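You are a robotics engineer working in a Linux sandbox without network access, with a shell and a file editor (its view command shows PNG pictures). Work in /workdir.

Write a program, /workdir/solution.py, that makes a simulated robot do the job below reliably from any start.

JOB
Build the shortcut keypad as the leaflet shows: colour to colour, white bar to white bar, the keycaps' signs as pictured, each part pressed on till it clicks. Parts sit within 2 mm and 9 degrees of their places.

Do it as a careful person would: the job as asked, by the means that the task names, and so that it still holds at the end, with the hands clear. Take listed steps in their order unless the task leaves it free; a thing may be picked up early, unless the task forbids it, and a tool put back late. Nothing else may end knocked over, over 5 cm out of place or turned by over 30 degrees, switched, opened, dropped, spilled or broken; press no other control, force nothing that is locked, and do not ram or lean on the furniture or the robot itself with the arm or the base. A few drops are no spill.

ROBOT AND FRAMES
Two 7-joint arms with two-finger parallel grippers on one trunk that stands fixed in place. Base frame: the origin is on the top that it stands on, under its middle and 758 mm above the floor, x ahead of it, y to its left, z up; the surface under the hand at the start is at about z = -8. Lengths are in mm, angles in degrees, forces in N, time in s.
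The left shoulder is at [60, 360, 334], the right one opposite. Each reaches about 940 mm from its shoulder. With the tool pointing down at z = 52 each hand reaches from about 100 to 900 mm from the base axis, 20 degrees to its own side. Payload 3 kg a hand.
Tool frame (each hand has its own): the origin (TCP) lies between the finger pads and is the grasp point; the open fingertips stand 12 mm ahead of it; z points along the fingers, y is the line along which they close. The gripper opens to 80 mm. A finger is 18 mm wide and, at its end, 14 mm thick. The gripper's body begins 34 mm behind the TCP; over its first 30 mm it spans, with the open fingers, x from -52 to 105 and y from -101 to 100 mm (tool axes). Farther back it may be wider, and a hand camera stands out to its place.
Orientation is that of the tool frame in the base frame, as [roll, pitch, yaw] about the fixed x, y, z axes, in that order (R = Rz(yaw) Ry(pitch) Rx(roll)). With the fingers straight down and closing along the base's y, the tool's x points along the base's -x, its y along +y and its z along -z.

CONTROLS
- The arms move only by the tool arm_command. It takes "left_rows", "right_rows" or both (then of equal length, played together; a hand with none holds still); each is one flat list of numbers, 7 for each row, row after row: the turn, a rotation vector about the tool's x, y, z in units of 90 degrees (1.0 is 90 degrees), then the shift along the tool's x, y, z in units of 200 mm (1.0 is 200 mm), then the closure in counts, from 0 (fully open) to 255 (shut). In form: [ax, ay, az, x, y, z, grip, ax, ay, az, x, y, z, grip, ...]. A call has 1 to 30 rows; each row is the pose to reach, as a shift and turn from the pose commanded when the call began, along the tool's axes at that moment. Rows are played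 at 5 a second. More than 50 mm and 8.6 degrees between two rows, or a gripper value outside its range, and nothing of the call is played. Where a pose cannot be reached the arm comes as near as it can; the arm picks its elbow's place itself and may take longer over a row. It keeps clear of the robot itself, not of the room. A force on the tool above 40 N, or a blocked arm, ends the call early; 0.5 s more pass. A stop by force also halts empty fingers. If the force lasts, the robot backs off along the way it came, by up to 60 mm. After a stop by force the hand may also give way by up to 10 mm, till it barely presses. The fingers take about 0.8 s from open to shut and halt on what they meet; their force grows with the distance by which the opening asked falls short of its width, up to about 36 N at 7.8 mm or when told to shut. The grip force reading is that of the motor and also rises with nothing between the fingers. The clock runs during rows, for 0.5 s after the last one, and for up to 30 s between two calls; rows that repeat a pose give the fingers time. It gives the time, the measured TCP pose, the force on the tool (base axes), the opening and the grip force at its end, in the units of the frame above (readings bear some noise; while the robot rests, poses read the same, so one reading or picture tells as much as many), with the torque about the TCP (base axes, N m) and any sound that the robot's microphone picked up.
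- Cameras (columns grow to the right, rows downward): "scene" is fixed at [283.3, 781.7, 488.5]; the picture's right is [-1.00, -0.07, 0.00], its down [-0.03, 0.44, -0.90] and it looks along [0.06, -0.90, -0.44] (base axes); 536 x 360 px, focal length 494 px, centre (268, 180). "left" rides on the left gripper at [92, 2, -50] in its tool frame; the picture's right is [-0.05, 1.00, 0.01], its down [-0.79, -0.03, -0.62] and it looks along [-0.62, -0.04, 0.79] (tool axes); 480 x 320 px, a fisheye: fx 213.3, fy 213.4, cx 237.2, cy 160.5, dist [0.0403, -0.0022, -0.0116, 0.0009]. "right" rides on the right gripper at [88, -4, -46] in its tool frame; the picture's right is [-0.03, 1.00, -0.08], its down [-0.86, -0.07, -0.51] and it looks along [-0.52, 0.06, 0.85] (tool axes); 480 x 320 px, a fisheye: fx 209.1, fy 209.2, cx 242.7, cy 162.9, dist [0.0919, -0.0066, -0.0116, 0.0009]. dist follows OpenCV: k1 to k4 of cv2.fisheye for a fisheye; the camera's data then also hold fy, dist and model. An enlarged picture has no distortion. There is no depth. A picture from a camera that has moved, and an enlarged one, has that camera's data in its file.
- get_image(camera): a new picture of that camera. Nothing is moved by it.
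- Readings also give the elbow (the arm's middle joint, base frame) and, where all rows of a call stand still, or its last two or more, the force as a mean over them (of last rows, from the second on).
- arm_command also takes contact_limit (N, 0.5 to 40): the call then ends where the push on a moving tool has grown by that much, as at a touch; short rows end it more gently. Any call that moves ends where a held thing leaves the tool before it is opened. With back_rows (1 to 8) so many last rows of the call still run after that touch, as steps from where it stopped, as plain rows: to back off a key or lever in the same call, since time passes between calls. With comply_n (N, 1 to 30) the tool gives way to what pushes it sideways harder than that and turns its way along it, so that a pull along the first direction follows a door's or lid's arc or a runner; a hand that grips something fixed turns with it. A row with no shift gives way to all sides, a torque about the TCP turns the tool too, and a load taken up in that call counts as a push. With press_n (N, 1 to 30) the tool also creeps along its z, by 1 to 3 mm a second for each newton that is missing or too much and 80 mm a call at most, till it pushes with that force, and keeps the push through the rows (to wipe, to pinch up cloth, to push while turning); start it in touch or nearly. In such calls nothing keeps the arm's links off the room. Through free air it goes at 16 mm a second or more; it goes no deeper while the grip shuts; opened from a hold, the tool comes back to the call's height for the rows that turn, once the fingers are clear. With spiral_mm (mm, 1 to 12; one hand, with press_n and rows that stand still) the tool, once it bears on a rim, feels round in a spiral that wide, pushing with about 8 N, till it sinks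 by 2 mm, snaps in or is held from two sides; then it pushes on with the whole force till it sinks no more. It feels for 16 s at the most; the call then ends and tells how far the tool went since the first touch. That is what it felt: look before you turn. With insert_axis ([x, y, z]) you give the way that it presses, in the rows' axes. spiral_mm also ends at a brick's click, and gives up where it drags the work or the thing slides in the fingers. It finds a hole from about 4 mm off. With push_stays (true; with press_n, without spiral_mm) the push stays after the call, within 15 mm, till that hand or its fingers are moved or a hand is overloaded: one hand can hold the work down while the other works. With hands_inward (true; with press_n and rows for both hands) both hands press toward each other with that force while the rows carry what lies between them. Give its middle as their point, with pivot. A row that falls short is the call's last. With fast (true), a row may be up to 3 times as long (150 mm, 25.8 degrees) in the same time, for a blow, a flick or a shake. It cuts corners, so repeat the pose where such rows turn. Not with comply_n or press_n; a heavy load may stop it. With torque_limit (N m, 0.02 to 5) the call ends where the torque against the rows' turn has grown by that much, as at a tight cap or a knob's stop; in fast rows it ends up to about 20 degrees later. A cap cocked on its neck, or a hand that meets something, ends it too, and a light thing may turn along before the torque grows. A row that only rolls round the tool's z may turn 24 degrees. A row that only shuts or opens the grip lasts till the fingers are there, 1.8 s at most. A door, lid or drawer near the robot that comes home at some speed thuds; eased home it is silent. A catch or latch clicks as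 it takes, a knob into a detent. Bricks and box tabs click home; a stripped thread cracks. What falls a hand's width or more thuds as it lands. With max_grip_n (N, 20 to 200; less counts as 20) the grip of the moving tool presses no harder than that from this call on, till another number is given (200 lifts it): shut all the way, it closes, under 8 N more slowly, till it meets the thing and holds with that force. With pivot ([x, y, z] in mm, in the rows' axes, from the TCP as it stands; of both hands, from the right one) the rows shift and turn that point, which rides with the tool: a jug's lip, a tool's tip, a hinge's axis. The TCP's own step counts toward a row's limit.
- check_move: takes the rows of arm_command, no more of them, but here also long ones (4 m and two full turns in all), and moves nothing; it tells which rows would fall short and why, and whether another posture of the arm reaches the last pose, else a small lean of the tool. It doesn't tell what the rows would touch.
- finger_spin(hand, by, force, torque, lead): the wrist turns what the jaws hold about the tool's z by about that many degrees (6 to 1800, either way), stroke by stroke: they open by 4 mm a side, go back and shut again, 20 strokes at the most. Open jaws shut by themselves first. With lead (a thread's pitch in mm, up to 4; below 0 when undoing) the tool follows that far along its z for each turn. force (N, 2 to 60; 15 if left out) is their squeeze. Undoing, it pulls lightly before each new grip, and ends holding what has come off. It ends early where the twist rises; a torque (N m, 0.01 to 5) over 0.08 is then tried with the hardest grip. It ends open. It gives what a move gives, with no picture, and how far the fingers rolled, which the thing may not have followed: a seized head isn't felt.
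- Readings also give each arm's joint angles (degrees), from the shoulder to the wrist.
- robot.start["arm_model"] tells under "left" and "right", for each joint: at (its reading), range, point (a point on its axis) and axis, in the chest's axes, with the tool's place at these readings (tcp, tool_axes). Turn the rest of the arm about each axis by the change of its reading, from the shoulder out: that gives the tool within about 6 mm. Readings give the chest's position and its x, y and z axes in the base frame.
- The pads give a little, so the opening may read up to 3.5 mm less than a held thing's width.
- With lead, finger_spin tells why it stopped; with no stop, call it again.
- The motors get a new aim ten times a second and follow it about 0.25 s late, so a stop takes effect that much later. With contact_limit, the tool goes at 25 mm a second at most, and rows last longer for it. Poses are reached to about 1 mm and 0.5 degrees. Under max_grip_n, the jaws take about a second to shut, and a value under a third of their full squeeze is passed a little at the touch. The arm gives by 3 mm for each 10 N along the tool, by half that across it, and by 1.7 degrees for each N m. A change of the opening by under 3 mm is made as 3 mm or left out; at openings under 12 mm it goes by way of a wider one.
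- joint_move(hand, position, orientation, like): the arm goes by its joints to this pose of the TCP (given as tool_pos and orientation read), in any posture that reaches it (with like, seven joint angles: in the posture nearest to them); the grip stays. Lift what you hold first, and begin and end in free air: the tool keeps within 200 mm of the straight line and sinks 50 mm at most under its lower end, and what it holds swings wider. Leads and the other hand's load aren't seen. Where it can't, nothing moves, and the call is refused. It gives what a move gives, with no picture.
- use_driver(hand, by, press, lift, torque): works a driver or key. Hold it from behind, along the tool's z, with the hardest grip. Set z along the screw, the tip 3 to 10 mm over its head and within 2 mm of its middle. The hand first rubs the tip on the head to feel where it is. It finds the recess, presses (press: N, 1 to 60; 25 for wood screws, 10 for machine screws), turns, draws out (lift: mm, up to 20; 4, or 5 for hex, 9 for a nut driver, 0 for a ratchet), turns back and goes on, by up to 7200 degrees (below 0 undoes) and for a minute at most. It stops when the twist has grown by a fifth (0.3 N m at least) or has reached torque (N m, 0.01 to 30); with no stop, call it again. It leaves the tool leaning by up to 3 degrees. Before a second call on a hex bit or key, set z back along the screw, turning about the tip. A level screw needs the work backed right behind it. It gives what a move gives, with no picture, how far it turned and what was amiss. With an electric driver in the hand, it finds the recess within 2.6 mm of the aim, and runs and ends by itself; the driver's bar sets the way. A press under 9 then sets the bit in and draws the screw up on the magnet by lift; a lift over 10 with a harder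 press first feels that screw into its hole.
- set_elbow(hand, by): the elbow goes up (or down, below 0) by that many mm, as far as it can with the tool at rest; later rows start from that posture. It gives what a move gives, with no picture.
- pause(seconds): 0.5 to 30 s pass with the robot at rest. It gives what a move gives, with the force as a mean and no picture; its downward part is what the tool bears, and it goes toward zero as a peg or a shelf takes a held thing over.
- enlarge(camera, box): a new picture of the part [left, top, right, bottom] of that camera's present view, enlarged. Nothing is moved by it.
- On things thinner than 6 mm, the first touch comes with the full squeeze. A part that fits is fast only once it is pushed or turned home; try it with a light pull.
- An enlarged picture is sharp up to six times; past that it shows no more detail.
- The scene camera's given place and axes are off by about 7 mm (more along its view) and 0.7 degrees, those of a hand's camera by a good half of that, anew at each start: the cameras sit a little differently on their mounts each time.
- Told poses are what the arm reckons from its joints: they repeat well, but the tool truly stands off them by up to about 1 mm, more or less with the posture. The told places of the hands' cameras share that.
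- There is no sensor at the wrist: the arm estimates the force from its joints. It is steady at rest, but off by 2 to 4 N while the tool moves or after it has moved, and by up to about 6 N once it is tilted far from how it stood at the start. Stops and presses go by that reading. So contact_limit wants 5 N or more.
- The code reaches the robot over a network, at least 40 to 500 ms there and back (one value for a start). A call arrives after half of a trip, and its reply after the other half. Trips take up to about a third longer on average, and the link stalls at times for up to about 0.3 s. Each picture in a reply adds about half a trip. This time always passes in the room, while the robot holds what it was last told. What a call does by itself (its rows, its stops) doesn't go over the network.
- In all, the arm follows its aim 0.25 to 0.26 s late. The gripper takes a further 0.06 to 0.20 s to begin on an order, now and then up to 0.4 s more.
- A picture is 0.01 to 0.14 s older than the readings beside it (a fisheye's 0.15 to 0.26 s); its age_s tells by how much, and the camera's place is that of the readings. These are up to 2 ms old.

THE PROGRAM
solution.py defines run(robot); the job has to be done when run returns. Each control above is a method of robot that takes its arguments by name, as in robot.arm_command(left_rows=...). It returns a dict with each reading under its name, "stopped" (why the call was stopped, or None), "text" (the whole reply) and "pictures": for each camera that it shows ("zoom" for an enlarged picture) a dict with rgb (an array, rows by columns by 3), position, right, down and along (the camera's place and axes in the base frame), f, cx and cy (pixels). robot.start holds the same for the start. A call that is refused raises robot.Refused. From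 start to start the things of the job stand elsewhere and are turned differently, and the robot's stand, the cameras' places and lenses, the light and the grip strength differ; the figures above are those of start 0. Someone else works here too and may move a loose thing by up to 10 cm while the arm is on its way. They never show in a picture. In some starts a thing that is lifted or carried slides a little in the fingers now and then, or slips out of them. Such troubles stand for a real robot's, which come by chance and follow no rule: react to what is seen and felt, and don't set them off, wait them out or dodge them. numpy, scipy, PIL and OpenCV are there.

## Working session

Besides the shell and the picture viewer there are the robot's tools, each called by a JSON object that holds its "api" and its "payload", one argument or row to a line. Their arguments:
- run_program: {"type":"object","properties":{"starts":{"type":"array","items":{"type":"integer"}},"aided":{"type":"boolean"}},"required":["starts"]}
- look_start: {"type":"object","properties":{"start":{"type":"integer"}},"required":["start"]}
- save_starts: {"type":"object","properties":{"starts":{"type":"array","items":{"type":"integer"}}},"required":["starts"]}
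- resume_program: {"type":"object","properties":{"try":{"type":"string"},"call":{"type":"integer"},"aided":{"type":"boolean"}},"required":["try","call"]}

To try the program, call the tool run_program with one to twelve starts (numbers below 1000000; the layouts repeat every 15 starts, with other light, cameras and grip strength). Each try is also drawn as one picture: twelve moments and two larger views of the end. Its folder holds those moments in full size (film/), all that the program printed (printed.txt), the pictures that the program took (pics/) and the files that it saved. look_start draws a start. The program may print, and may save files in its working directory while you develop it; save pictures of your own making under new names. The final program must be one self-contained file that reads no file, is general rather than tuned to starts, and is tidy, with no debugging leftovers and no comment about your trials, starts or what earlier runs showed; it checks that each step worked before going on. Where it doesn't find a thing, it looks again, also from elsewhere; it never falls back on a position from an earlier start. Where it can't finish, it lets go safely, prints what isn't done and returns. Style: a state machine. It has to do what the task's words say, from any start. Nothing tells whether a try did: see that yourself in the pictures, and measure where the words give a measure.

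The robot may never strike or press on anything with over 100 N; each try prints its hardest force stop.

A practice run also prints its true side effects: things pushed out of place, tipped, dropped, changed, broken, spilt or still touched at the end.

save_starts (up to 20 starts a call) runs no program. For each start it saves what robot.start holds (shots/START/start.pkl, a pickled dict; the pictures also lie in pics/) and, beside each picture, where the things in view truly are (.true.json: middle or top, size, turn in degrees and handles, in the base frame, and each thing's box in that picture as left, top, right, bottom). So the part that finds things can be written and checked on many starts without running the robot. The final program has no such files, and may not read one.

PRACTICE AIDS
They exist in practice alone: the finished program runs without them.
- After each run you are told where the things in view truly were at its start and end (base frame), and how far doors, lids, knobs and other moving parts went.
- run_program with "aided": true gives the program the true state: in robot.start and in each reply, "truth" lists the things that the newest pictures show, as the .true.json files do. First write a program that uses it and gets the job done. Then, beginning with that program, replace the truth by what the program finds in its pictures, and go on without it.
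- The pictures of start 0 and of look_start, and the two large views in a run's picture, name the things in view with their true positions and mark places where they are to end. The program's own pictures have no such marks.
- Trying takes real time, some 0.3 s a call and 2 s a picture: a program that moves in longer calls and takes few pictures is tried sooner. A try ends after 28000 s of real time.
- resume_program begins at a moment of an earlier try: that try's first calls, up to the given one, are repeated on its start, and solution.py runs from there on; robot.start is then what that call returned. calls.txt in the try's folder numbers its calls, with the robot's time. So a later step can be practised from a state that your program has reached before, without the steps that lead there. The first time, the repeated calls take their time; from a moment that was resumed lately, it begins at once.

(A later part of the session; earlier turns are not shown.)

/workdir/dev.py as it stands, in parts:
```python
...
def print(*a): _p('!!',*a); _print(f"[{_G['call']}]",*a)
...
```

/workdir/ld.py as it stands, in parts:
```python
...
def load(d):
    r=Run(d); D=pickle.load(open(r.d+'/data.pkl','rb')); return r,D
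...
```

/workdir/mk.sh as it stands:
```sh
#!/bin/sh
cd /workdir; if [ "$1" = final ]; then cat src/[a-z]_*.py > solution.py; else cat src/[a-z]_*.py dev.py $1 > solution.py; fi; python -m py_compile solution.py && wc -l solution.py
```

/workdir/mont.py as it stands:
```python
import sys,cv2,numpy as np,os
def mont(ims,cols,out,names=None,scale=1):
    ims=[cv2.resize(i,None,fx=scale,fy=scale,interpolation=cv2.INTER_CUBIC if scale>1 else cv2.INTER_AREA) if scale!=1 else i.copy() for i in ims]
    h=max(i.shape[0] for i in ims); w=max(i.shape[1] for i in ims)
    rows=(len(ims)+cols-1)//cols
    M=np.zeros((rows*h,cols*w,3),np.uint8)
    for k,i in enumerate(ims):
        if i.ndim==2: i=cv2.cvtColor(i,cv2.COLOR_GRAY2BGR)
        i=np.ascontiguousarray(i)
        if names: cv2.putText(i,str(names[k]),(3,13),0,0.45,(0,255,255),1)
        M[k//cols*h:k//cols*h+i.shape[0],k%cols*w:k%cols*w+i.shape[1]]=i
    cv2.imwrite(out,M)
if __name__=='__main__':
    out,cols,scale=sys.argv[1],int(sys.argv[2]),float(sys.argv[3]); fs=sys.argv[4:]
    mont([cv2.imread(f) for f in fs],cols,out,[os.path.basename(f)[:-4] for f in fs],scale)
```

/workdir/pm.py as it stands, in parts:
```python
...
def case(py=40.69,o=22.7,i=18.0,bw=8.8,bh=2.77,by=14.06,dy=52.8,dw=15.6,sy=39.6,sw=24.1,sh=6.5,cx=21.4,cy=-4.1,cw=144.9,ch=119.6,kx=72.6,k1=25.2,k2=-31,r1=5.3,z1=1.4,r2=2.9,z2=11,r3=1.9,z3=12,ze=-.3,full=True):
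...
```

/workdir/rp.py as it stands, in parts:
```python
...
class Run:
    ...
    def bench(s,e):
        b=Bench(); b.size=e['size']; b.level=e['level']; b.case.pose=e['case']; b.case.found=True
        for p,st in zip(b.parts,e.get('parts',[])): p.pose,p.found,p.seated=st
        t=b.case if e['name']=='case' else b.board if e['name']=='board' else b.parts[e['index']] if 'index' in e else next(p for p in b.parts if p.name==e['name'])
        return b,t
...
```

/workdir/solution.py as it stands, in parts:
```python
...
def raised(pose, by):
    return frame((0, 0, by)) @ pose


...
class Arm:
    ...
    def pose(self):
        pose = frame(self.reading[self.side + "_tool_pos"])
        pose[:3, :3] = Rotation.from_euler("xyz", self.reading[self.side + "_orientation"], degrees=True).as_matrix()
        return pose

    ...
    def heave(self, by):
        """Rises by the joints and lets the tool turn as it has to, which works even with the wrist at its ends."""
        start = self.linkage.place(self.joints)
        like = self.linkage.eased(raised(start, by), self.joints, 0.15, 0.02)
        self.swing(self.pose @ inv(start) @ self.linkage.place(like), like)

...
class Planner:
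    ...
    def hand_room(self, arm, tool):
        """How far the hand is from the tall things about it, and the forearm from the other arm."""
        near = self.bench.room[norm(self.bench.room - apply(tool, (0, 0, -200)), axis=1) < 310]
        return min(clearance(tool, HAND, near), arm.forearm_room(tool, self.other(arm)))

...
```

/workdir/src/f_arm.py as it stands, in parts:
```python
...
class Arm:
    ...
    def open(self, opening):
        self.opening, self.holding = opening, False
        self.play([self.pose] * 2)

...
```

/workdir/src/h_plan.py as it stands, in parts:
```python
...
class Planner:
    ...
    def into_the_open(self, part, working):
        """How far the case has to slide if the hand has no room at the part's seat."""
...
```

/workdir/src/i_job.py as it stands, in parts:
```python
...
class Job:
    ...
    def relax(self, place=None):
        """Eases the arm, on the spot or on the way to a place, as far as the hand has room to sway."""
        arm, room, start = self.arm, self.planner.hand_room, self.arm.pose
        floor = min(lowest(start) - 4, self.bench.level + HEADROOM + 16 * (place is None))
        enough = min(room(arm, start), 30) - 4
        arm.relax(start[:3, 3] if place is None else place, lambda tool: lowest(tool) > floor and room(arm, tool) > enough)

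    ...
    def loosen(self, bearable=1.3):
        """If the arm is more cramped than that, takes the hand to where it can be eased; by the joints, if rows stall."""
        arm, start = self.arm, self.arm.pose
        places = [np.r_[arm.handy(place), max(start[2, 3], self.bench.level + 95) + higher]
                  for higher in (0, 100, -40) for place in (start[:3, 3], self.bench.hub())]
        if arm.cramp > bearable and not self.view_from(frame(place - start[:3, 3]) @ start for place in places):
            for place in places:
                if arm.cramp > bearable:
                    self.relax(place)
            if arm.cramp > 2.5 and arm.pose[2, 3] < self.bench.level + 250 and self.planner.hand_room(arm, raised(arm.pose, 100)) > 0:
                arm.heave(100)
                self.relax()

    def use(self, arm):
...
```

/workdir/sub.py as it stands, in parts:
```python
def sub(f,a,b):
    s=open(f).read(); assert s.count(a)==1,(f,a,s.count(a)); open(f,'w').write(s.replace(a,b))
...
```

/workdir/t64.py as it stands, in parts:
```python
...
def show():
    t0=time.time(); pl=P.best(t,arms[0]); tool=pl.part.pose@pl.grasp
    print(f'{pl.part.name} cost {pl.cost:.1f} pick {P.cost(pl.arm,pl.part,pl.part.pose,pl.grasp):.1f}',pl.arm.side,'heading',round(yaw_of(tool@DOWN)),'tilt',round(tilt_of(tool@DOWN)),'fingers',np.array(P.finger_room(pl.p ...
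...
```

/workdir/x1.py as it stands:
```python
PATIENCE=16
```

```bash
cd /workdir && cat > e.py <<'E'
from sub import *
sub('src/i_job.py','''            if arm.cramp > 2.5 and arm.pose[2, 3] < self.bench.level + 250 and self.planner.hand_room(arm, raised(arm.pose, 100)) > 0:
                arm.heave(100)
                self.relax()
''','''        if arm.cramp > max(bearable, 2.5) and arm.pose[2, 3] < self.bench.level + 250 and self.planner.hand_room(arm, raised(arm.pose, 100)) > 0:
            arm.heave(100)
            self.relax()
''')
E
python e.py && cat src/[a-z]_*.py x13.py > solution.py && python -m py_compile solution.py; cat runs/068*/printed.txt; cat runs/069*/printed.txt | head -20
```

```text
[  75.3   33.7  -18.1  115.5 -162.   -33.     0.6] 6.271876660829782 [263.7 -18.2  68.8]
[  75.3   33.7  -18.1  115.5 -162.   -33.     0.7] 6.271876660829782 [263.7 -18.2  68.8] 0.5099017024400777
[  75.3   33.7  -18.1  115.5 -162.   -33.     0.6] 6.271876660829782 [263.7 -18.2  68.8] 0.5099017024400777
Traceback (most recent call last):
  File "solution.py", line 2085, in run
    j.withdraw(); print(a.joints,a.cramp,a.pose[:3,3])
    ~~~~~~~~~~^^
  File "solution.py", line 1622, in withdraw
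    self.overlook(np.r_[self.arm.handy(self.bench.hub()), self.bench.level], 380, 0, 28)
    ~~~~~~~~~~~~~^^^^^^^^^^^^^^^^^^^^^^^^^^^^^^^^^^^^^^^^^^^^^^^^^^^^^^^^^^^^^^^^^^^^^^^
  File "solution.py", line 1618, in overlook
    raise Trouble("no view from above is in reach")
<run_path>.Trouble: no view from above is in reach
like [  73.6   12.   -20.6  129.3 -154.3  -26.1    0.4] goal [263.8 -18.5 168.4] 16.977394140223048
 -> [  72.    11.8  -18.7  129.2 -155.4  -26.     1.3] None
like [  64.4   -5.4   -0.   159.8   23.5    9.9 -170.2] goal [264.2 -18.3 168.4] 16.98529272733294
 -> [  69.    -5.4   -4.9  160.    21.8    9.7 -169.1] None
[  69.    -5.4   -4.9  160.    21.8    9.7 -169.1] 0.07370130324680009 [263.8 -18.  167.8]
```

{"api": "resume_program", "payload": {
  "try": "066_start190",
  "call": 353,
  "aided": true
}}

```text
start 190: the program ran to its end; ended at 509 s after 16 calls; force stops 0; side effects: none; picture: runs/070_start190/film.png
truly, at the start (base frame, mm): keypad case middle [248.0, 107.0, 10.0], turned -1.0 degrees; red key switch middle [340.0, -54.0, 24.0], turned 53.0 degrees; red keycap middle [206.0, -82.0, 23.0], turned -54.0 degrees; green key switch middle [271.0, -91.0, 24.0], turned 126.0 degrees; green keycap middle [234.0, 5.0, 23.0], turned -122.0 degrees; yellow key switch middle [326.0, -148.0, 24.0], turned -100.0 degrees; yellow keycap middle [283.0, -57.0, 23.0], turned 98.0 degrees; blue key switch middle [203.0, -120.0, 24.0], turned -163.0 degrees; blue keycap middle [241.0, -149.0, 23.0], turned -41.0 degrees; orange key switch middle [347.0, -23.0, 24.0], turned -109.0 degrees; orange keycap middle [230.0, -51.0, 23.0], turned 88.0 degrees; purple key switch middle [296.0, 5.0, 24.0], turned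 -132.0 degrees; purple keycap middle [324.0, -90.0, 23.0], turned 172.0 degrees; volume knob middle [181.0, -172.0, 25.0], turned -25.0 degrees; volume knob middle [236.0, -184.0, 25.0], turned -33.0 degrees; display middle [307.0, -189.0, 24.0], turned 79.0 degrees
truly, at the end (base frame, mm): keypad case middle [248.0, 108.0, 10.0], turned -1.0 degrees; red key switch middle [196.0, 113.0, 16.0], turned -1.0 degrees; red keycap middle [206.0, -82.0, 23.0], turned -54.0 degrees; green key switch middle [227.0, 112.0, 16.0], turned -1.0 degrees; green keycap middle [234.0, 5.0, 23.0], turned -122.0 degrees; yellow key switch middle [258.0, 111.0, 16.0], turned -2.0 degrees; yellow keycap middle [283.0, -57.0, 23.0], turned 98.0 degrees; blue key switch middle [203.0, -120.0, 24.0], turned -163.0 degrees; blue keycap middle [241.0, -149.0, 23.0], turned -41.0 degrees; orange key switch middle [347.0, -23.0, 24.0], turned -109.0 degrees; orange keycap middle [230.0, -51.0, 23.0], turned 88.0 degrees; purple key switch middle [267.0, -21.0, 25.0], turned 136.0 degrees; purple keycap middle [324.0, -90.0, 23.0], turned 172.0 degrees; volume knob middle [181.0, -172.0, 25.0], turned -25.0 degrees; volume knob middle [236.0, -184.0, 25.0], turned -33.0 degrees; display middle [228.0, 151.0, 15.0], turned -2.0 degrees
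[  75.3   33.7  -18.1  115.5 -162.   -33.     0.6] 6.271876660829782 [263.7 -18.2  68.8]
[  66.5   -5.5   -2.6  160.    20.6    9.9 -168. ] 0.03918179442124001 [264.3 -18.4 168.7] 16.698396802533786
[  66.5   -5.5   -2.6  160.    20.6    9.9 -168. ] 0.03918179442124001 [264.3 -18.4 168.7] 16.698396802533786
[ 15.  -13.6  30.6 133.8  26.4  80.7  34.4] 0.5575952188628448 [283.4  21.  308.2]
```

```bash
cd /workdir && cat ld.py; ls -t t*.py | head -5; cat t74.py; ls runs/066_start192; cat src/g_bench.py
```

```text
exec(open('rp.py').read())
def pname(n): return n.replace('key switch','switch').replace('volume ','')
def load(d):
    r=Run(d); D=pickle.load(open(r.d+'/data.pkl','rb')); return r,D
def mkbench(D):
    b=Bench(); b.size=D['size']; b.level=D['level']; b.case.pose=D['case']; b.case.found=True; b.paints=D['paints']
    for p in b.parts: p.pose=np.eye(4)
    return b
def target(r,e):
    v=r.view(e['view']); c=[t for t in e['truth'] if t['name']==e['name']]
    return v,min(c,key=lambda t:norm(v.project(np.array(t['centre'],float))-v.size/2)) if c else None
RUNS=['039_start%d'%s for s in (16,17,20,22,23)]
def sheet(ims,cols,size,out='v/a.png'):
    ims=[cv2.resize(i,(size,size),interpolation=cv2.INTER_AREA) for i in ims]; ims+=[ims[0]*0]*(-len(ims)%cols)
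    cv2.imwrite(out,np.vstack([np.hstack(ims[i:i+cols]) for i in range(0,len(ims),cols)]))
t62.py
t61.py
t60.py
t74.py
t73.py
exec(open('ld.py').read())
r=Run('059_start183')
for vid in (44,47,50):
    e=next(e for e in r.log if e['view']==vid); b,t=r.bench(e); v=r.view(vid); m=v.mount.true.copy()
    class Trouble(Exception): pass
    try: b.track_case(v,6); print(vid,show(b.case.pose),(v.mount.true-m)[2,3], b.settle(v,t,b.case.pose,(3,3,.15,.02,.02,2))[1])
    except Exception as x: print(vid,x)
calls.txt
film
film.png
fits.pkl
log.txt
o004_scout_case.jpg
o009_calibrate_case.jpg
o010_calibrate_case.jpg
o011_calibrate_case.jpg
o012_calibrate_case.jpg
o013_calibrate_case.jpg
o014_calibrate_case.jpg
o016_find_case_case.jpg
o017_calibrate_case.jpg
o018_calibrate_case.jpg
o019_calibrate_case.jpg
o020_calibrate_case.jpg
o021_calibrate_case.jpg
o022_calibrate_case.jpg
o041_approach_display.jpg
o042_approach_display.jpg
o050_approach_display.jpg
o051_approach_display.jpg
o052_approach_display.jpg
o053_approach_display.jpg
o054_approach_display.jpg
o055_approach_display.jpg
o056_approach_knob.jpg
o057_approach_knob.jpg
o058_approach_display.jpg
o059_approach_display.jpg
o060_approach_display.jpg
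o061_approach_yellow_switch.jpg
o062_approach_yellow_switch.jpg
o063_carry_case.jpg
o064_carry_yellow_switch.jpg
o065_align_case.jpg
o066_align_yellow_switch.jpg
o067_check_case.jpg
o068_check_yellow_switch.jpg
o069_check_case.jpg
o070_check_yellow_switch.jpg
o071_approach_green_switch.jpg
o072_approach_green_switch.jpg
o073_carry_case.jpg
o074_carry_green_switch.jpg
o075_align_case.jpg
o076_align_green_switch.jpg
o077_check_case.jpg
o078_check_green_switch.jpg
o079_check_case.jpg
o080_check_green_switch.jpg
o081_approach_red_switch.jpg
o082_approach_red_switch.jpg
o083_carry_case.jpg
o084_carry_red_switch.jpg
o085_align_case.jpg
o086_align_red_switch.jpg
o087_check_case.jpg
o088_check_red_switch.jpg
o089_check_case.jpg
o090_check_red_switch.jpg
o091_approach_purple_switch.jpg
o092_approach_purple_switch.jpg
o100_approach_purple_switch.jpg
o101_approach_purple_switch.jpg
o102_approach_purple_switch.jpg
o103_approach_purple_switch.jpg
o104_approach_purple_switch.jpg
o105_approach_purple_switch.jpg
o106_approach_purple_switch.jpg
o107_approach_purple_switch.jpg
o108_approach_purple_switch.jpg
o109_approach_purple_switch.jpg
o110_approach_purple_switch.jpg
o111_approach_purple_switch.jpg
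o112_approach_purple_switch.jpg
o113_approach_purple_switch.jpg
o114_approach_purple_switch.jpg
o115_approach_orange_switch.jpg
o116_approach_orange_switch.jpg
o117_approach_knob.jpg
o118_approach_knob.jpg
o119_approach_orange_switch.jpg
o120_approach_orange_switch.jpg
o123_approach_orange_switch.jpg
o124_approach_orange_switch.jpg
o125_carry_case.jpg
o126_carry_orange_switch.jpg
o127_align_case.jpg
o128_align_orange_switch.jpg
o129_align_case.jpg
o130_align_orange_switch.jpg
o131_check_case.jpg
o132_check_orange_switch.jpg
o133_check_case.jpg
o134_check_orange_switch.jpg
o212_approach_yellow_keycap.jpg
o213_approach_yellow_keycap.jpg
o214_approach_yellow_keycap.jpg
o215_approach_yellow_keycap.jpg
o216_carry_case.jpg
o217_carry_yellow_keycap.jpg
o218_align_case.jpg
o219_align_yellow_keycap.jpg
o220_check_case.jpg
o221_check_yellow_keycap.jpg
o222_approach_green_keycap.jpg
o223_approach_green_keycap.jpg
o224_carry_case.jpg
o225_carry_green_keycap.jpg
o226_align_case.jpg
o227_align_green_keycap.jpg
o228_check_case.jpg
o229_check_green_keycap.jpg
o230_approach_red_keycap.jpg
o231_approach_red_keycap.jpg
o232_approach_red_keycap.jpg
o233_approach_red_keycap.jpg
o234_carry_case.jpg
o235_carry_red_keycap.jpg
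o236_align_case.jpg
o237_align_red_keycap.jpg
o238_check_case.jpg
o239_check_red_keycap.jpg
o240_approach_orange_keycap.jpg
o241_approach_orange_keycap.jpg
o242_carry_case.jpg
o243_carry_orange_keycap.jpg
o244_align_case.jpg
o245_align_orange_keycap.jpg
o246_align_case.jpg
o247_align_orange_keycap.jpg
o248_check_case.jpg
o249_check_orange_keycap.jpg
o250_approach_knob.jpg
o251_approach_knob.jpg
o252_carry_case.jpg
o253_carry_knob.jpg
o254_align_case.jpg
o255_align_knob.jpg
o256_check_case.jpg
o257_check_knob.jpg
o258_approach_knob.jpg
o259_approach_knob.jpg
o260_carry_case.jpg
o261_carry_knob.jpg
o262_align_case.jpg
o263_align_knob.jpg
o264_check_case.jpg
o265_check_knob.jpg
pics
printed.txt
room.npy
solution.py


# ---------------------------------------------------------------- what is known of the desk

SURE, CLEAR = 0.5, 0.75
RESTING = (5, 5, 3, 0.1, 0.1, 10)
LYING = (5, 5, 3, 0.7, 0.7, 10)
LOOSE = (5, 5, 5, 3, 3, 5)
LEANING = (4, 4, 4, 10, 10, 10)


def best(fits, near=None):
    """The fit that agrees most; lying far from the pose near counts against it."""
    def merit(fit):
        step = np.eye(4) if near is None else inv(near) @ fit[0]
        return fit[1] - 0.008 * norm(turn_of(step)) - 0.008 * norm(step[:3, 3]) ** 2

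    return max(fits, key=merit)


class Bench:
    def __init__(self):
        self.case, self.board = Thing("case", case_shape()), Thing("board", board_shape())
        self.parts = leaflet_steps()
        self.size = 1.0
        self.level = 15.0
        self.touched = False
        self.room = np.zeros((0, 3))
        self.decoys, self.certain = [], None

    def points(self, pose, nominal):
        return apply(pose, np.multiply(nominal, self.size))

    def centre(self, thing):
        return self.points(thing.pose, thing.middle)

    def seat(self, part):
        return self.case.pose @ frame(part.seat * self.size)

    def floors(self):
        return self.level + self.size * np.array(FLOORS)

    def floor_under(self, point, margin):
        """The height of the board's or the case's top if the point lies over it, or within the margin of it; else of the desk."""
        for thing, z in zip((self.board, self.case), self.floors()):
            if thing.pose is None or (abs(apply(inv(thing.pose), point) / self.size - thing.middle) < thing.extent / 2 + margin)[:2].all():
                return z
        return self.floors().min()

    def underside(self, part, pose):
        return self.points(pose, part.shape.corners)[:, 2].min() - part.shape.corners[:, 2].min()

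    def laid(self, part, attitude, place):
        """The pose in which the part, turned as the attitude is, rests with its middle over the place."""
        x, y, _ = self.points(attitude, part.middle)
        return frame(np.subtract(place, (x, y, self.underside(part, attitude)))) @ attitude

    def on_desk(self, part, pose):
        return self.underside(part, pose) < self.floors().min() + 6

    def walls(self):
        return np.vstack([self.points(thing.pose, walls) for thing, walls in ((self.case, CASE_WALLS), (self.board, BOARD_WALLS))
                          if thing.pose is not None])

    def hub(self):
        """The middle of the work."""
        places = np.array([self.centre(thing) for thing in self.parts + [self.case]])
        return (places.min(0) + places.max(0)) / 2

    def place_case(self, pose):
        self.case.pose, self.case.found = upright(pose[:3, 3], yaw_of(pose)), True
        for part in self.parts:
            if part.seated:
                part.pose = self.seat(part)

    def seen(self, view, pose):
        return inv(view.camera) @ pose @ scaled(self.size)

    def blockers(self, view, thing):
        """The fingers and the other parts in the view."""
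        others = [part for part in self.parts if part.found and part is not thing
                  and view.shows(view.project(self.centre(part)), -250)]
        return [(finger_shape(view.gap), inv(view.mount.true))] + [(p.shape, self.seen(view, p.pose)) for p in others]

    def settle(self, view, thing, guess, spread, reaches=(1.2, 0.7, 0.4, 0.4)):
        """The pose near the guess that fits the view, and how well (0 to 1)."""
        pivot, idle = guess[:3, 3], guess[:3, 2] * thing.round

        def moved(x):
            return frame(pivot + x[:3], x[3:] - idle * (idle @ x[3:])) @ frame(-pivot) @ guess

        x, (agreement,) = refine([(view, thing.shape, self.blockers(view, thing))],
                                 lambda x: [self.seen(view, moved(x))], np.zeros(6), spread, reaches)
        return moved(x), agreement

    def find(self, view, thing, guesses, reach, spread, tries=1, grain=0.7):
        """Like settle, for the best of many guesses that may be up to reach mm off; a tie goes to the first guess."""
        ranked = search(view, thing.shape, [self.seen(view, guess) for guess in guesses], reach, grain,
                        self.blockers(view, thing))
        starts = []
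        for _, index, shift in ranked:
            if len(starts) < tries and not any(alike(guesses[index], start, np.inf, 40)
                                               and abs(tilt_of(guesses[index]) - tilt_of(start)) < 5 for start in starts):
                middle = self.points(guesses[index], thing.shape.table[:, :3].mean(0))
                starts.append(frame(view.on_level(view.project(middle) + shift, middle[2]) - middle) @ guesses[index])
        fits = [self.settle(view, thing, start, spread, (1.7 * grain, grain, 0.5, 0.4)) for start in starts]
        fits.append(self.settle(view, thing, guesses[0], spread, (0.7, 0.5, 0.4)))
        return max(fits, key=lambda fit: fit[1] + 0.04 * alike(fit[0], guesses[0], np.inf, 20))

    def levelled(self, view, thing, pose, by):
        """The pose moved along the line of sight till it is higher by this much."""
        middle = self.points(pose, thing.shape.table[:, :3].mean(0))
        sight = middle - view.camera[:3, 3]
        return frame(sight * by / sight[2]) @ pose

    def grounded(self, view, part, pose):
        """The pose put on the floor under it, or on another, if the view leaves that much doubt about its height."""
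        middle, underside = self.points(pose, part.middle), self.underside(part, pose)
        error = self.floor_under(middle, 0) - underside
        if abs(error) > 0.02 * norm(middle - view.camera[:3, 3]):
            error = min(self.floors() - underside, key=abs)
            error *= abs(error) < 1.8 or self.on_desk(part, pose)
        return self.levelled(view, part, pose, error)

    def fathom(self, view, part, pose, spread, near=None):
        """Settles the part from several distances, which its outline tells least; a knob, whose rims lie close, also from aside."""
        starts = [self.levelled(view, part, pose, by) for by in (0, -0.8, 0.8, -1.8, 1.8)]
        starts += [frame(aside) @ pose for aside in disc(0.9, 0, sides=6) if part.round]
        return best((self.settle(view, part, start, spread, (0.8, 0.6, 0.4, 0.4)) for start in starts), near)

    def find_loose(self, view, part, last, reach, may_have_fallen=True):
        """The part near its last pose: standing at that height, unless it fits far better lying or on another floor."""
        turns = [(0, 0, yaw_of(last) + wrap(turn, part.period)) for turn in range(0, part.period, 7)]
        on_end = [frame(turn=turn) for turn in (turns[:1] + [(180, 0, 0)] * may_have_fallen if part.round else turns)]
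        ways = [(on_end, RESTING, 4, 0), (part.lying, LYING, 12, 0.05), ([last] + part.leaning, LEANING, 6, 0.15)]
        if tilt_of(last) > TIPPED:
            ways.insert(0, ([last], LYING, 1, 0.05))
        height, fits = self.underside(part, last), [(last, 0)]
        heights = [height] + [z for z in self.floors() if abs(z - height) > 1]
        for (attitudes, spread, tries, handicap), z in itertools.product(ways, heights):
            x, y, _ = self.points(self.levelled(view, part, last, z - height), part.middle)
            guesses = [self.laid(part, attitude, (x, y, z)) for attitude in attitudes]
            pose, agreement = self.find(view, part, guesses, reach, spread, tries)
            if agreement > 0.6 * SURE:
                pose, agreement = self.fathom(view, part, pose, spread)
            fits.append((pose, agreement - handicap - self.flaws(view, part, pose)))
            if fits[-1][1] > CLEAR or not may_have_fallen:
                break
        pose, agreement = best(fits)
        pose = self.grounded(view, part, pose) if may_have_fallen else self.levelled(view, part, pose, height - pose[2, 3])
        if tilt_of(pose) < TIPPED:
            return upright(pose[:3, 3], yaw_of(pose)), agreement
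        return self.steadied(view, part, pose, last), agreement

    def steadied(self, view, part, pose, last):
        """Of the poses with the same outline, the one nearest to the last, unless the part's marks speak for another."""
        twins = [spun(pose, roll) for roll in range(0, 360, 180 if part.kind == "display" else 90)]
        return max(twins, key=lambda twin: self.settle(view, part, twin, LYING, (0.5, 0.4))[1] - norm(turn_of(inv(last) @ twin)) / 1500)

    def find_again(self, view, part, reach):
        """Like find_loose; but a pose that was seen clearly holds against a view in which the part is dim or half hidden."""
        pose, agreement = self.find_loose(view, part, part.pose, reach)
        if agreement > CLEAR - 0.05:
            self.certain = pose
        elif part.pose is self.certain and not (agreement > SURE and alike(pose, part.pose, 5, 12)):
            if self.settle(view, part, part.pose, LYING)[1] > max(agreement, SURE) - 0.2:
                return part.pose, CLEAR
        return pose, agreement

    def find_held(self, view, part, held):
        """The part in the fingers, in which it may have slid and swung from its pose held."""
        last = view.tool @ held
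        fits = [self.settle(view, part, last, LOOSE), self.find(view, part, [last], 2.5, LOOSE, grain=0.3)]
        if best(fits, last)[1] < CLEAR + 0.1:
            pads = frame((0, 0, FINGERTIP - 2))
            fits += [self.settle(view, part, view.tool @ pads @ frame((x, 0, z), (0, swing, 0)) @ inv(pads) @ held, LOOSE)
                     for x in (-4, -2, 0, 2, 4) for z in (0, 2.5) for swing in (-18, -9, 0, 9, 18)]
        return self.fathom(view, part, best(fits, last)[0], LOOSE, last)

    def flaws(self, view, part, pose):
        """What it costs a fit that much of the part is out of sight, that its hue is wrong,
        that it is sunk or afloat, or that another part is in plain sight at its place."""
        outline = Outline(view, part.shape, self.seen(view, pose), self.blockers(view, part))
        middle, underside = self.points(pose, part.middle), self.underside(part, pose)
        cost = 2 * max(0.6 - outline.in_sight, 0) + 0.35 * outline.off_hue(part.colour) ** 2
        if self.board.pose is not None:
            cost += np.clip((self.floor_under(middle, -3) - 7 - underside) / 20, 0, 0.4)
            cost += np.clip((underside - 11 - self.floor_under(middle, 5)) / 40, 0, 0.15)
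        for other in self.parts:
            apart = norm(view.project(self.centre(other)) - view.project(middle)) / outline.px_per_mm
            if other.seated and apart < 10:
                _, (plain,) = refine([(view, other.shape, ())], lambda x: [self.seen(view, frame(x) @ other.pose)], np.zeros(3), (2, 2, 1))
                cost += max(plain - SURE, 0)
        return cost

    def give_up_place(self, part):
        part.found = False
        self.decoys.append(self.centre(part))

    def doubt(self, part, place):
        """What it costs a sighting to lie far from where the part should be, or where one has proved false."""
        return (norm((place - part.expected)[:2]) / 400) ** 2 + 0.15 * sum(norm((place - d)[:2]) < 12 for d in self.decoys)

    def share_out(self, parts, sightings):
        """Gives each of the parts a place of its own from the sightings, (part, merit, pose), where there is one."""
        taken = [self.centre(other) for other in self.parts if other.found and other not in parts]
        places, merits, poses = [], np.zeros((len(parts), len(sightings))), {}
        for part, merit, pose in sorted(sightings, key=lambda sighting: sighting[1]):
            middle = self.points(pose, part.middle)
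            if all(norm(middle - other) > 8 for other in taken):
                column = next((k for k, place in enumerate(places) if norm(middle - place) < 10), len(places))
                places[column:column + 1] = [middle]
                merits[parts.index(part), column], poses[part, column] = merit ** 2, pose
        columns = dict(zip(*linear_sum_assignment(-merits)))
        for row, part in enumerate(parts):
            part.found = (part, columns.get(row)) in poses
            part.pose = poses.get((part, columns.get(row)), part.pose)

    def find_board(self, view):
        """The board's outline round the parts that stand on it."""
        middle, (length, width), yaw = cv2.minAreaRect(np.float32([part.pose[:2, 3] for part in self.parts if part.found]))
        guesses = [upright((*middle, self.floors()[0]), yaw + 90 * (length < width) + wrap(turn, 30)) for turn in range(30)]
        pose, agreement = self.find(view, self.board, guesses, 35, RESTING, grain=2.0)
        self.board.pose = at_height(pose, self.floors()[0]) if agreement > 0.8 * SURE else guesses[0]

    def find_case(self, view, guess, reach, yaws):
        """The case near a rough guess, whatever its distance."""
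        sight = guess[:3, 3] - view.camera[:3, 3]
        guesses = [frame(sight * farther) @ spun(guess, yaw) for yaw in yaws for farther in np.linspace(-0.12, 0.12, 9)]
        pose, _ = self.find(view, self.case, guesses, reach, (20, 20, 20, 0.5, 0.5, 5), grain=1.2)
        return self.settle(view, self.case, pose, (20, 20, 20, 1, 1, 5))

    def track_case(self, view, reach):
        """Updates the case, and with it the camera's height, from a close view; it is lost if it isn't within reach mm."""
        pose, agreement = self.find(view, self.case, [at_height(self.case.pose, self.level)], reach, (3, 3, 0.15, 0.02, 0.02, 2))
        drift = 0.4 * np.clip(pose[2, 3] - self.level, -0.5, 0.5)
        if agreement < CLEAR:
            free, better = self.fathom(view, self.case, pose, (3, 3, 3, 0.02, 0.02, 2))
            if better > max(agreement + 0.2, SURE):
                pose, agreement, drift = free, better, free[2, 3] - self.level
        if agreement < SURE * (0.7 if alike(pose, self.case.pose, 1.2, 1) else 1):
            self.case.found = False
            raise Trouble("the case is not where it was")
        view.mount.true = raised(view.mount.true, drift)
        self.place_case(raised(pose, -drift))

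    def calibrate(self, mount, sightings):
        """Finds the camera's true mount and the case's pose and size from (view, the case in that camera's frame)."""
        views, guess, sample = [view for view, _ in sightings], self.case.pose, self.case.shape.table[::10, :3]
        spread = np.r_[4, 4, 4, 0.5, 0.5, 0.5, 15, 15, 15, 9, 5, [0.3, 0.3, 0.3, 0.05, 0.05, 0.05] * len(views)]

        def poses_of(x):
            case = guess @ upright(x[6:9], x[9]) @ scaled(1 + x[10] / 100)
            return [inv(view.tool @ frame(play[:3], play[3:]) @ mount.told @ frame(x[:3], x[3:6])) @ case
                    for view, play in zip(views, x[11:].reshape(-1, 6))]

        def misfit(x):
            offsets = [view.pixels(apply(pose, sample)) - view.pixels(apply(sighted, sample))
                       for pose, (view, sighted) in zip(poses_of(x), sightings)]
            return np.r_[3 * np.ravel(offsets), x / spread]

        x = least_squares(misfit, np.zeros(len(spread)), x_scale=spread, max_nfev=20).x
        terms = [(view, self.case.shape, self.blockers(view, self.case)) for view in views]
        x, agreements = refine(terms, poses_of, x, spread, (0.6, 0.4))
        if min(agreements) < 0.8 * SURE or abs(x[11:]).max() > 1.5:
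            raise Trouble("the views of the case disagree")
        mount.true, mount.calibrated = mount.told @ frame(x[:3], x[3:6]), True
        self.size = 1 + x[10] / 100
        self.place_case(guess @ upright(x[6:9], x[9]))
        felt, self.level = self.level, self.case.pose[2, 3]
        if self.touched:
            self.correct_height(mount, felt - self.level)

    def correct_height(self, mount, error):
        mount.true = raised(mount.true, -error)
        self.level += error
        self.place_case(raised(self.case.pose, error))

    def stand_off(self, view, part, pose):
        """How far a part seen at this pose has yet to go into its seat; None if it hasn't entered it."""
        seat = self.seat(part)
        middle = self.points(pose, part.middle)
        sight, offset = unit(middle - view.camera[:3, 3]), middle - self.points(seat, part.middle)
        offset -= sight * np.clip(offset[:2] @ sight[:2] / (sight[:2] @ sight[:2]), -2.5, 2.5)
        turn = inv(seat) @ pose
        turned = max(tilt_of(turn), 0 if part.round else abs(wrap(yaw_of(turn), part.period)))
        return offset[2] if norm(offset[:2]) < 1.2 and turned < 8 and offset[2] < part.entry else None
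```

```bash
cd /workdir && cat rp.py; grep -n "Setback" runs/066_start192/printed.txt | head -30; ls shots | head -50
```

```text
import glob,pickle,time,sys
for _f in sorted(glob.glob('src/[a-h]_*.py')): exec(open(_f).read())
from mont import mont
np.set_printoptions(precision=2,suppress=True,linewidth=200)
def show(p): return f'{p[:3,3]}{turn_of(p).round(1)}'
class Run:
    def __init__(s,d):
        s.d=glob.glob('runs/'+d+'*')[0]; D=pickle.load(open(s.d+'/fits.pkl','rb')); s.log=D['log']; s.V=D['views']; s.files=sorted(glob.glob(s.d+'/pics/*_zoom.png'),key=lambda f:int(f.split('/')[-1].split('_')[0]))
        s.files=s.files[-len(s.V):]
    def view(s,i):
        v=s.V[i]; m=Mount(v['told']); m.true=v['true']; pic=dict(v['pic']); pic['rgb']=cv2.imread(s.files[i-1])[...,::-1]
        w=View(pic,m,v['gap']); w.id=i; return w
    def bench(s,e):
        b=Bench(); b.size=e['size']; b.level=e['level']; b.case.pose=e['case']; b.case.found=True
        for p,st in zip(b.parts,e.get('parts',[])): p.pose,p.found,p.seated=st
        t=b.case if e['name']=='case' else b.board if e['name']=='board' else b.parts[e['index']] if 'index' in e else next(p for p in b.parts if p.name==e['name'])
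        return b,t
def overlay(view,shape,pose,blockers=(),text=None):
    im=cv2.convertScaleAbs(view.rgb[...,::-1].copy(),alpha=min(2.5,100/view.rgb.mean()))
    o=Outline(view,shape,pose,blockers); o.snap(max(2,.4*o.px_per_mm))
    e=abs(((o.pixels-o.targets)*o.normals).sum(1))
    for u,f,k in zip(o.pixels,o.found,e): cv2.circle(im,(int(u[0]*16),int(u[1]*16)),20 if o.px_per_mm>4 else 10,(0,255,0) if f and k<max(.7,.17*o.px_per_mm) else (255,0,255),-1,cv2.LINE_AA,4)
    if text: cv2.putText(im,text,(3,14),0,.5,(0,255,255),1)
    return im
1:[60] Setback in calibrate: the case was seen from too few sides
2:[141] Setback in carry: dropped display
3:[242] Setback in grip: the display can't be carried there with this grasp
5:[394] Setback in carry: dropped purple switch
6:[428] Setback in grip: the purple switch can't be carried there with this grasp
7:[444] Setback in set_down: something lies under the purple switch
8:[465] Setback in grip: the way down to the purple switch is blocked
9:[476] Setback in grip: the way down to the purple switch is blocked
10:[487] Setback in grip: the way down to the purple switch is blocked
11:[498] Setback in grip: the way down to the purple switch is blocked
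12:[509] Setback in grip: the way down to the purple switch is blocked
14:[522] Setback in grip: the way down to the orange switch is blocked
15:[554] Setback in set_down: something lies under the orange switch
16:[557] Setback in set_down: stopped in row 6 (right hand): the held thing left the tool; the commanded pose is now the measured one
17:[609] Setback in choose: there is no safe way to take the blue switch
18:[615] Setback in choose: there is no safe way to take the blue switch
19:[621] Setback in choose: there is no safe way to take the blue switch
20:[631] Setback in choose: there is no safe way to take the blue switch
21:[658] Setback in choose: there is no safe way to take the blue switch
23:[754] Setback in grip: the way down to the yellow keycap is blocked
24:[834] Setback in grip: the way down to the red keycap is blocked
0
1
10
1000
11
12
13
14
15
16
17
18
19
2
20
21
22
23
24
25
26
27
28
29
3
38
4
5
5001
53
6
7
8
9
99999
```

```bash
cd /workdir && cat > t75.py <<'E'
exec(open('ld.py').read())
r=Run('066_start192')
e=[e for e in r.log if e['view']==134][-1]
b,t=r.bench(e)
b.room=np.load(r.d+'/room.npy')
st=pickle.load(open('shots/12/start.pkl','rb'))
class R: start=st
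arms=[Arm(R,s) for s in ('left','right')]
for a in arms:
    a.reading=dict(st); a.reading['left_joint angles']=[0,-50,0,100,0,130,0]; a.reading['right_joint angles']=[0,-50,0,100,0,130,0]
bb=[x for x in r.log if x['name']=='board']
print([ (k,type(v)) for k,v in bb[-1].items()] if bb else None)
if bb: b.board.pose=bb[-1]['pose']
p=Planner(b,arms)
print(show(b.case.pose))
for part in b.parts:
    t0=time.time(); print(part.name,part.seated,p.into_the_open(part,arms[1]),round(time.time()-t0,2))
E
python t75.py; head -c 600 runs/066_start192/calls.txt
```

```text
[('state', <class 'str'>), ('view', <class 'int'>), ('name', <class 'str'>), ('pose', <class 'numpy.ndarray'>), ('q', <class 'numpy.float64'>), ('size', <class 'numpy.float64'>), ('level', <class 'numpy.float64'>), ('case', <class 'numpy.ndarray'>), ('guess', <class 'numpy.ndarray'>), ('index', <class 'int'>), ('parts', <class 'list'>)]
[326.65 266.47  18.56][  0.    0.  135.3]
display True [0. 0.] 0.04
yellow switch True [0. 0.] 0.04
green switch True [0. 0.] 0.04
red switch True [0. 0.] 0.04
purple switch True [0. 0.] 0.04
orange switch False [0. 0.] 0.04
blue switch False [-21.65 -12.5 ] 1.03
yellow keycap False [0. 0.] 0.05
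green keycap False [0. 0.] 0.03
red keycap False [0. 0.] 0.12
purple keycap True [0. 0.] 0.11
orange keycap False [0. 0.] 0.11
blue keycap False [0. 0.] 0.06
knob False [0. 0.] 0.54
knob False [0. 0.] 0.58
1 3.2 s arm_command
2 5.6 s joint_move
3 6.7 s arm_command
4 8.5 s arm_command
5 10.3 s joint_move
6 11.3 s arm_command
7 12.2 s joint_move
8 13.2 s arm_command
9 16.3 s arm_command
10 18.3 s joint_move
11 18.4 s enlarge
12 18.7 s enlarge
13 18.9 s enlarge
14 20.4 s enlarge
15 23.1 s arm_command
16 25.0 s joint_move
17 26.0 s arm_command
18 26.2 s check_move
19 26.3 s check_move
20 31.7 s arm_command
21 36.5 s joint_move
22 36.6 s enlarge
23 36.9 s check_move
24 37.0 s check_move
25 38.9 s arm_command
26 39.0 s enlarge
27 39.2 s check_move
28 39.4 s check_move
29 41.2 s arm_command
30 41.4 s e
```

```bash
cd /workdir && cp -r src src_071 && ./mk.sh x1.py
```

```text
2170 solution.py
```

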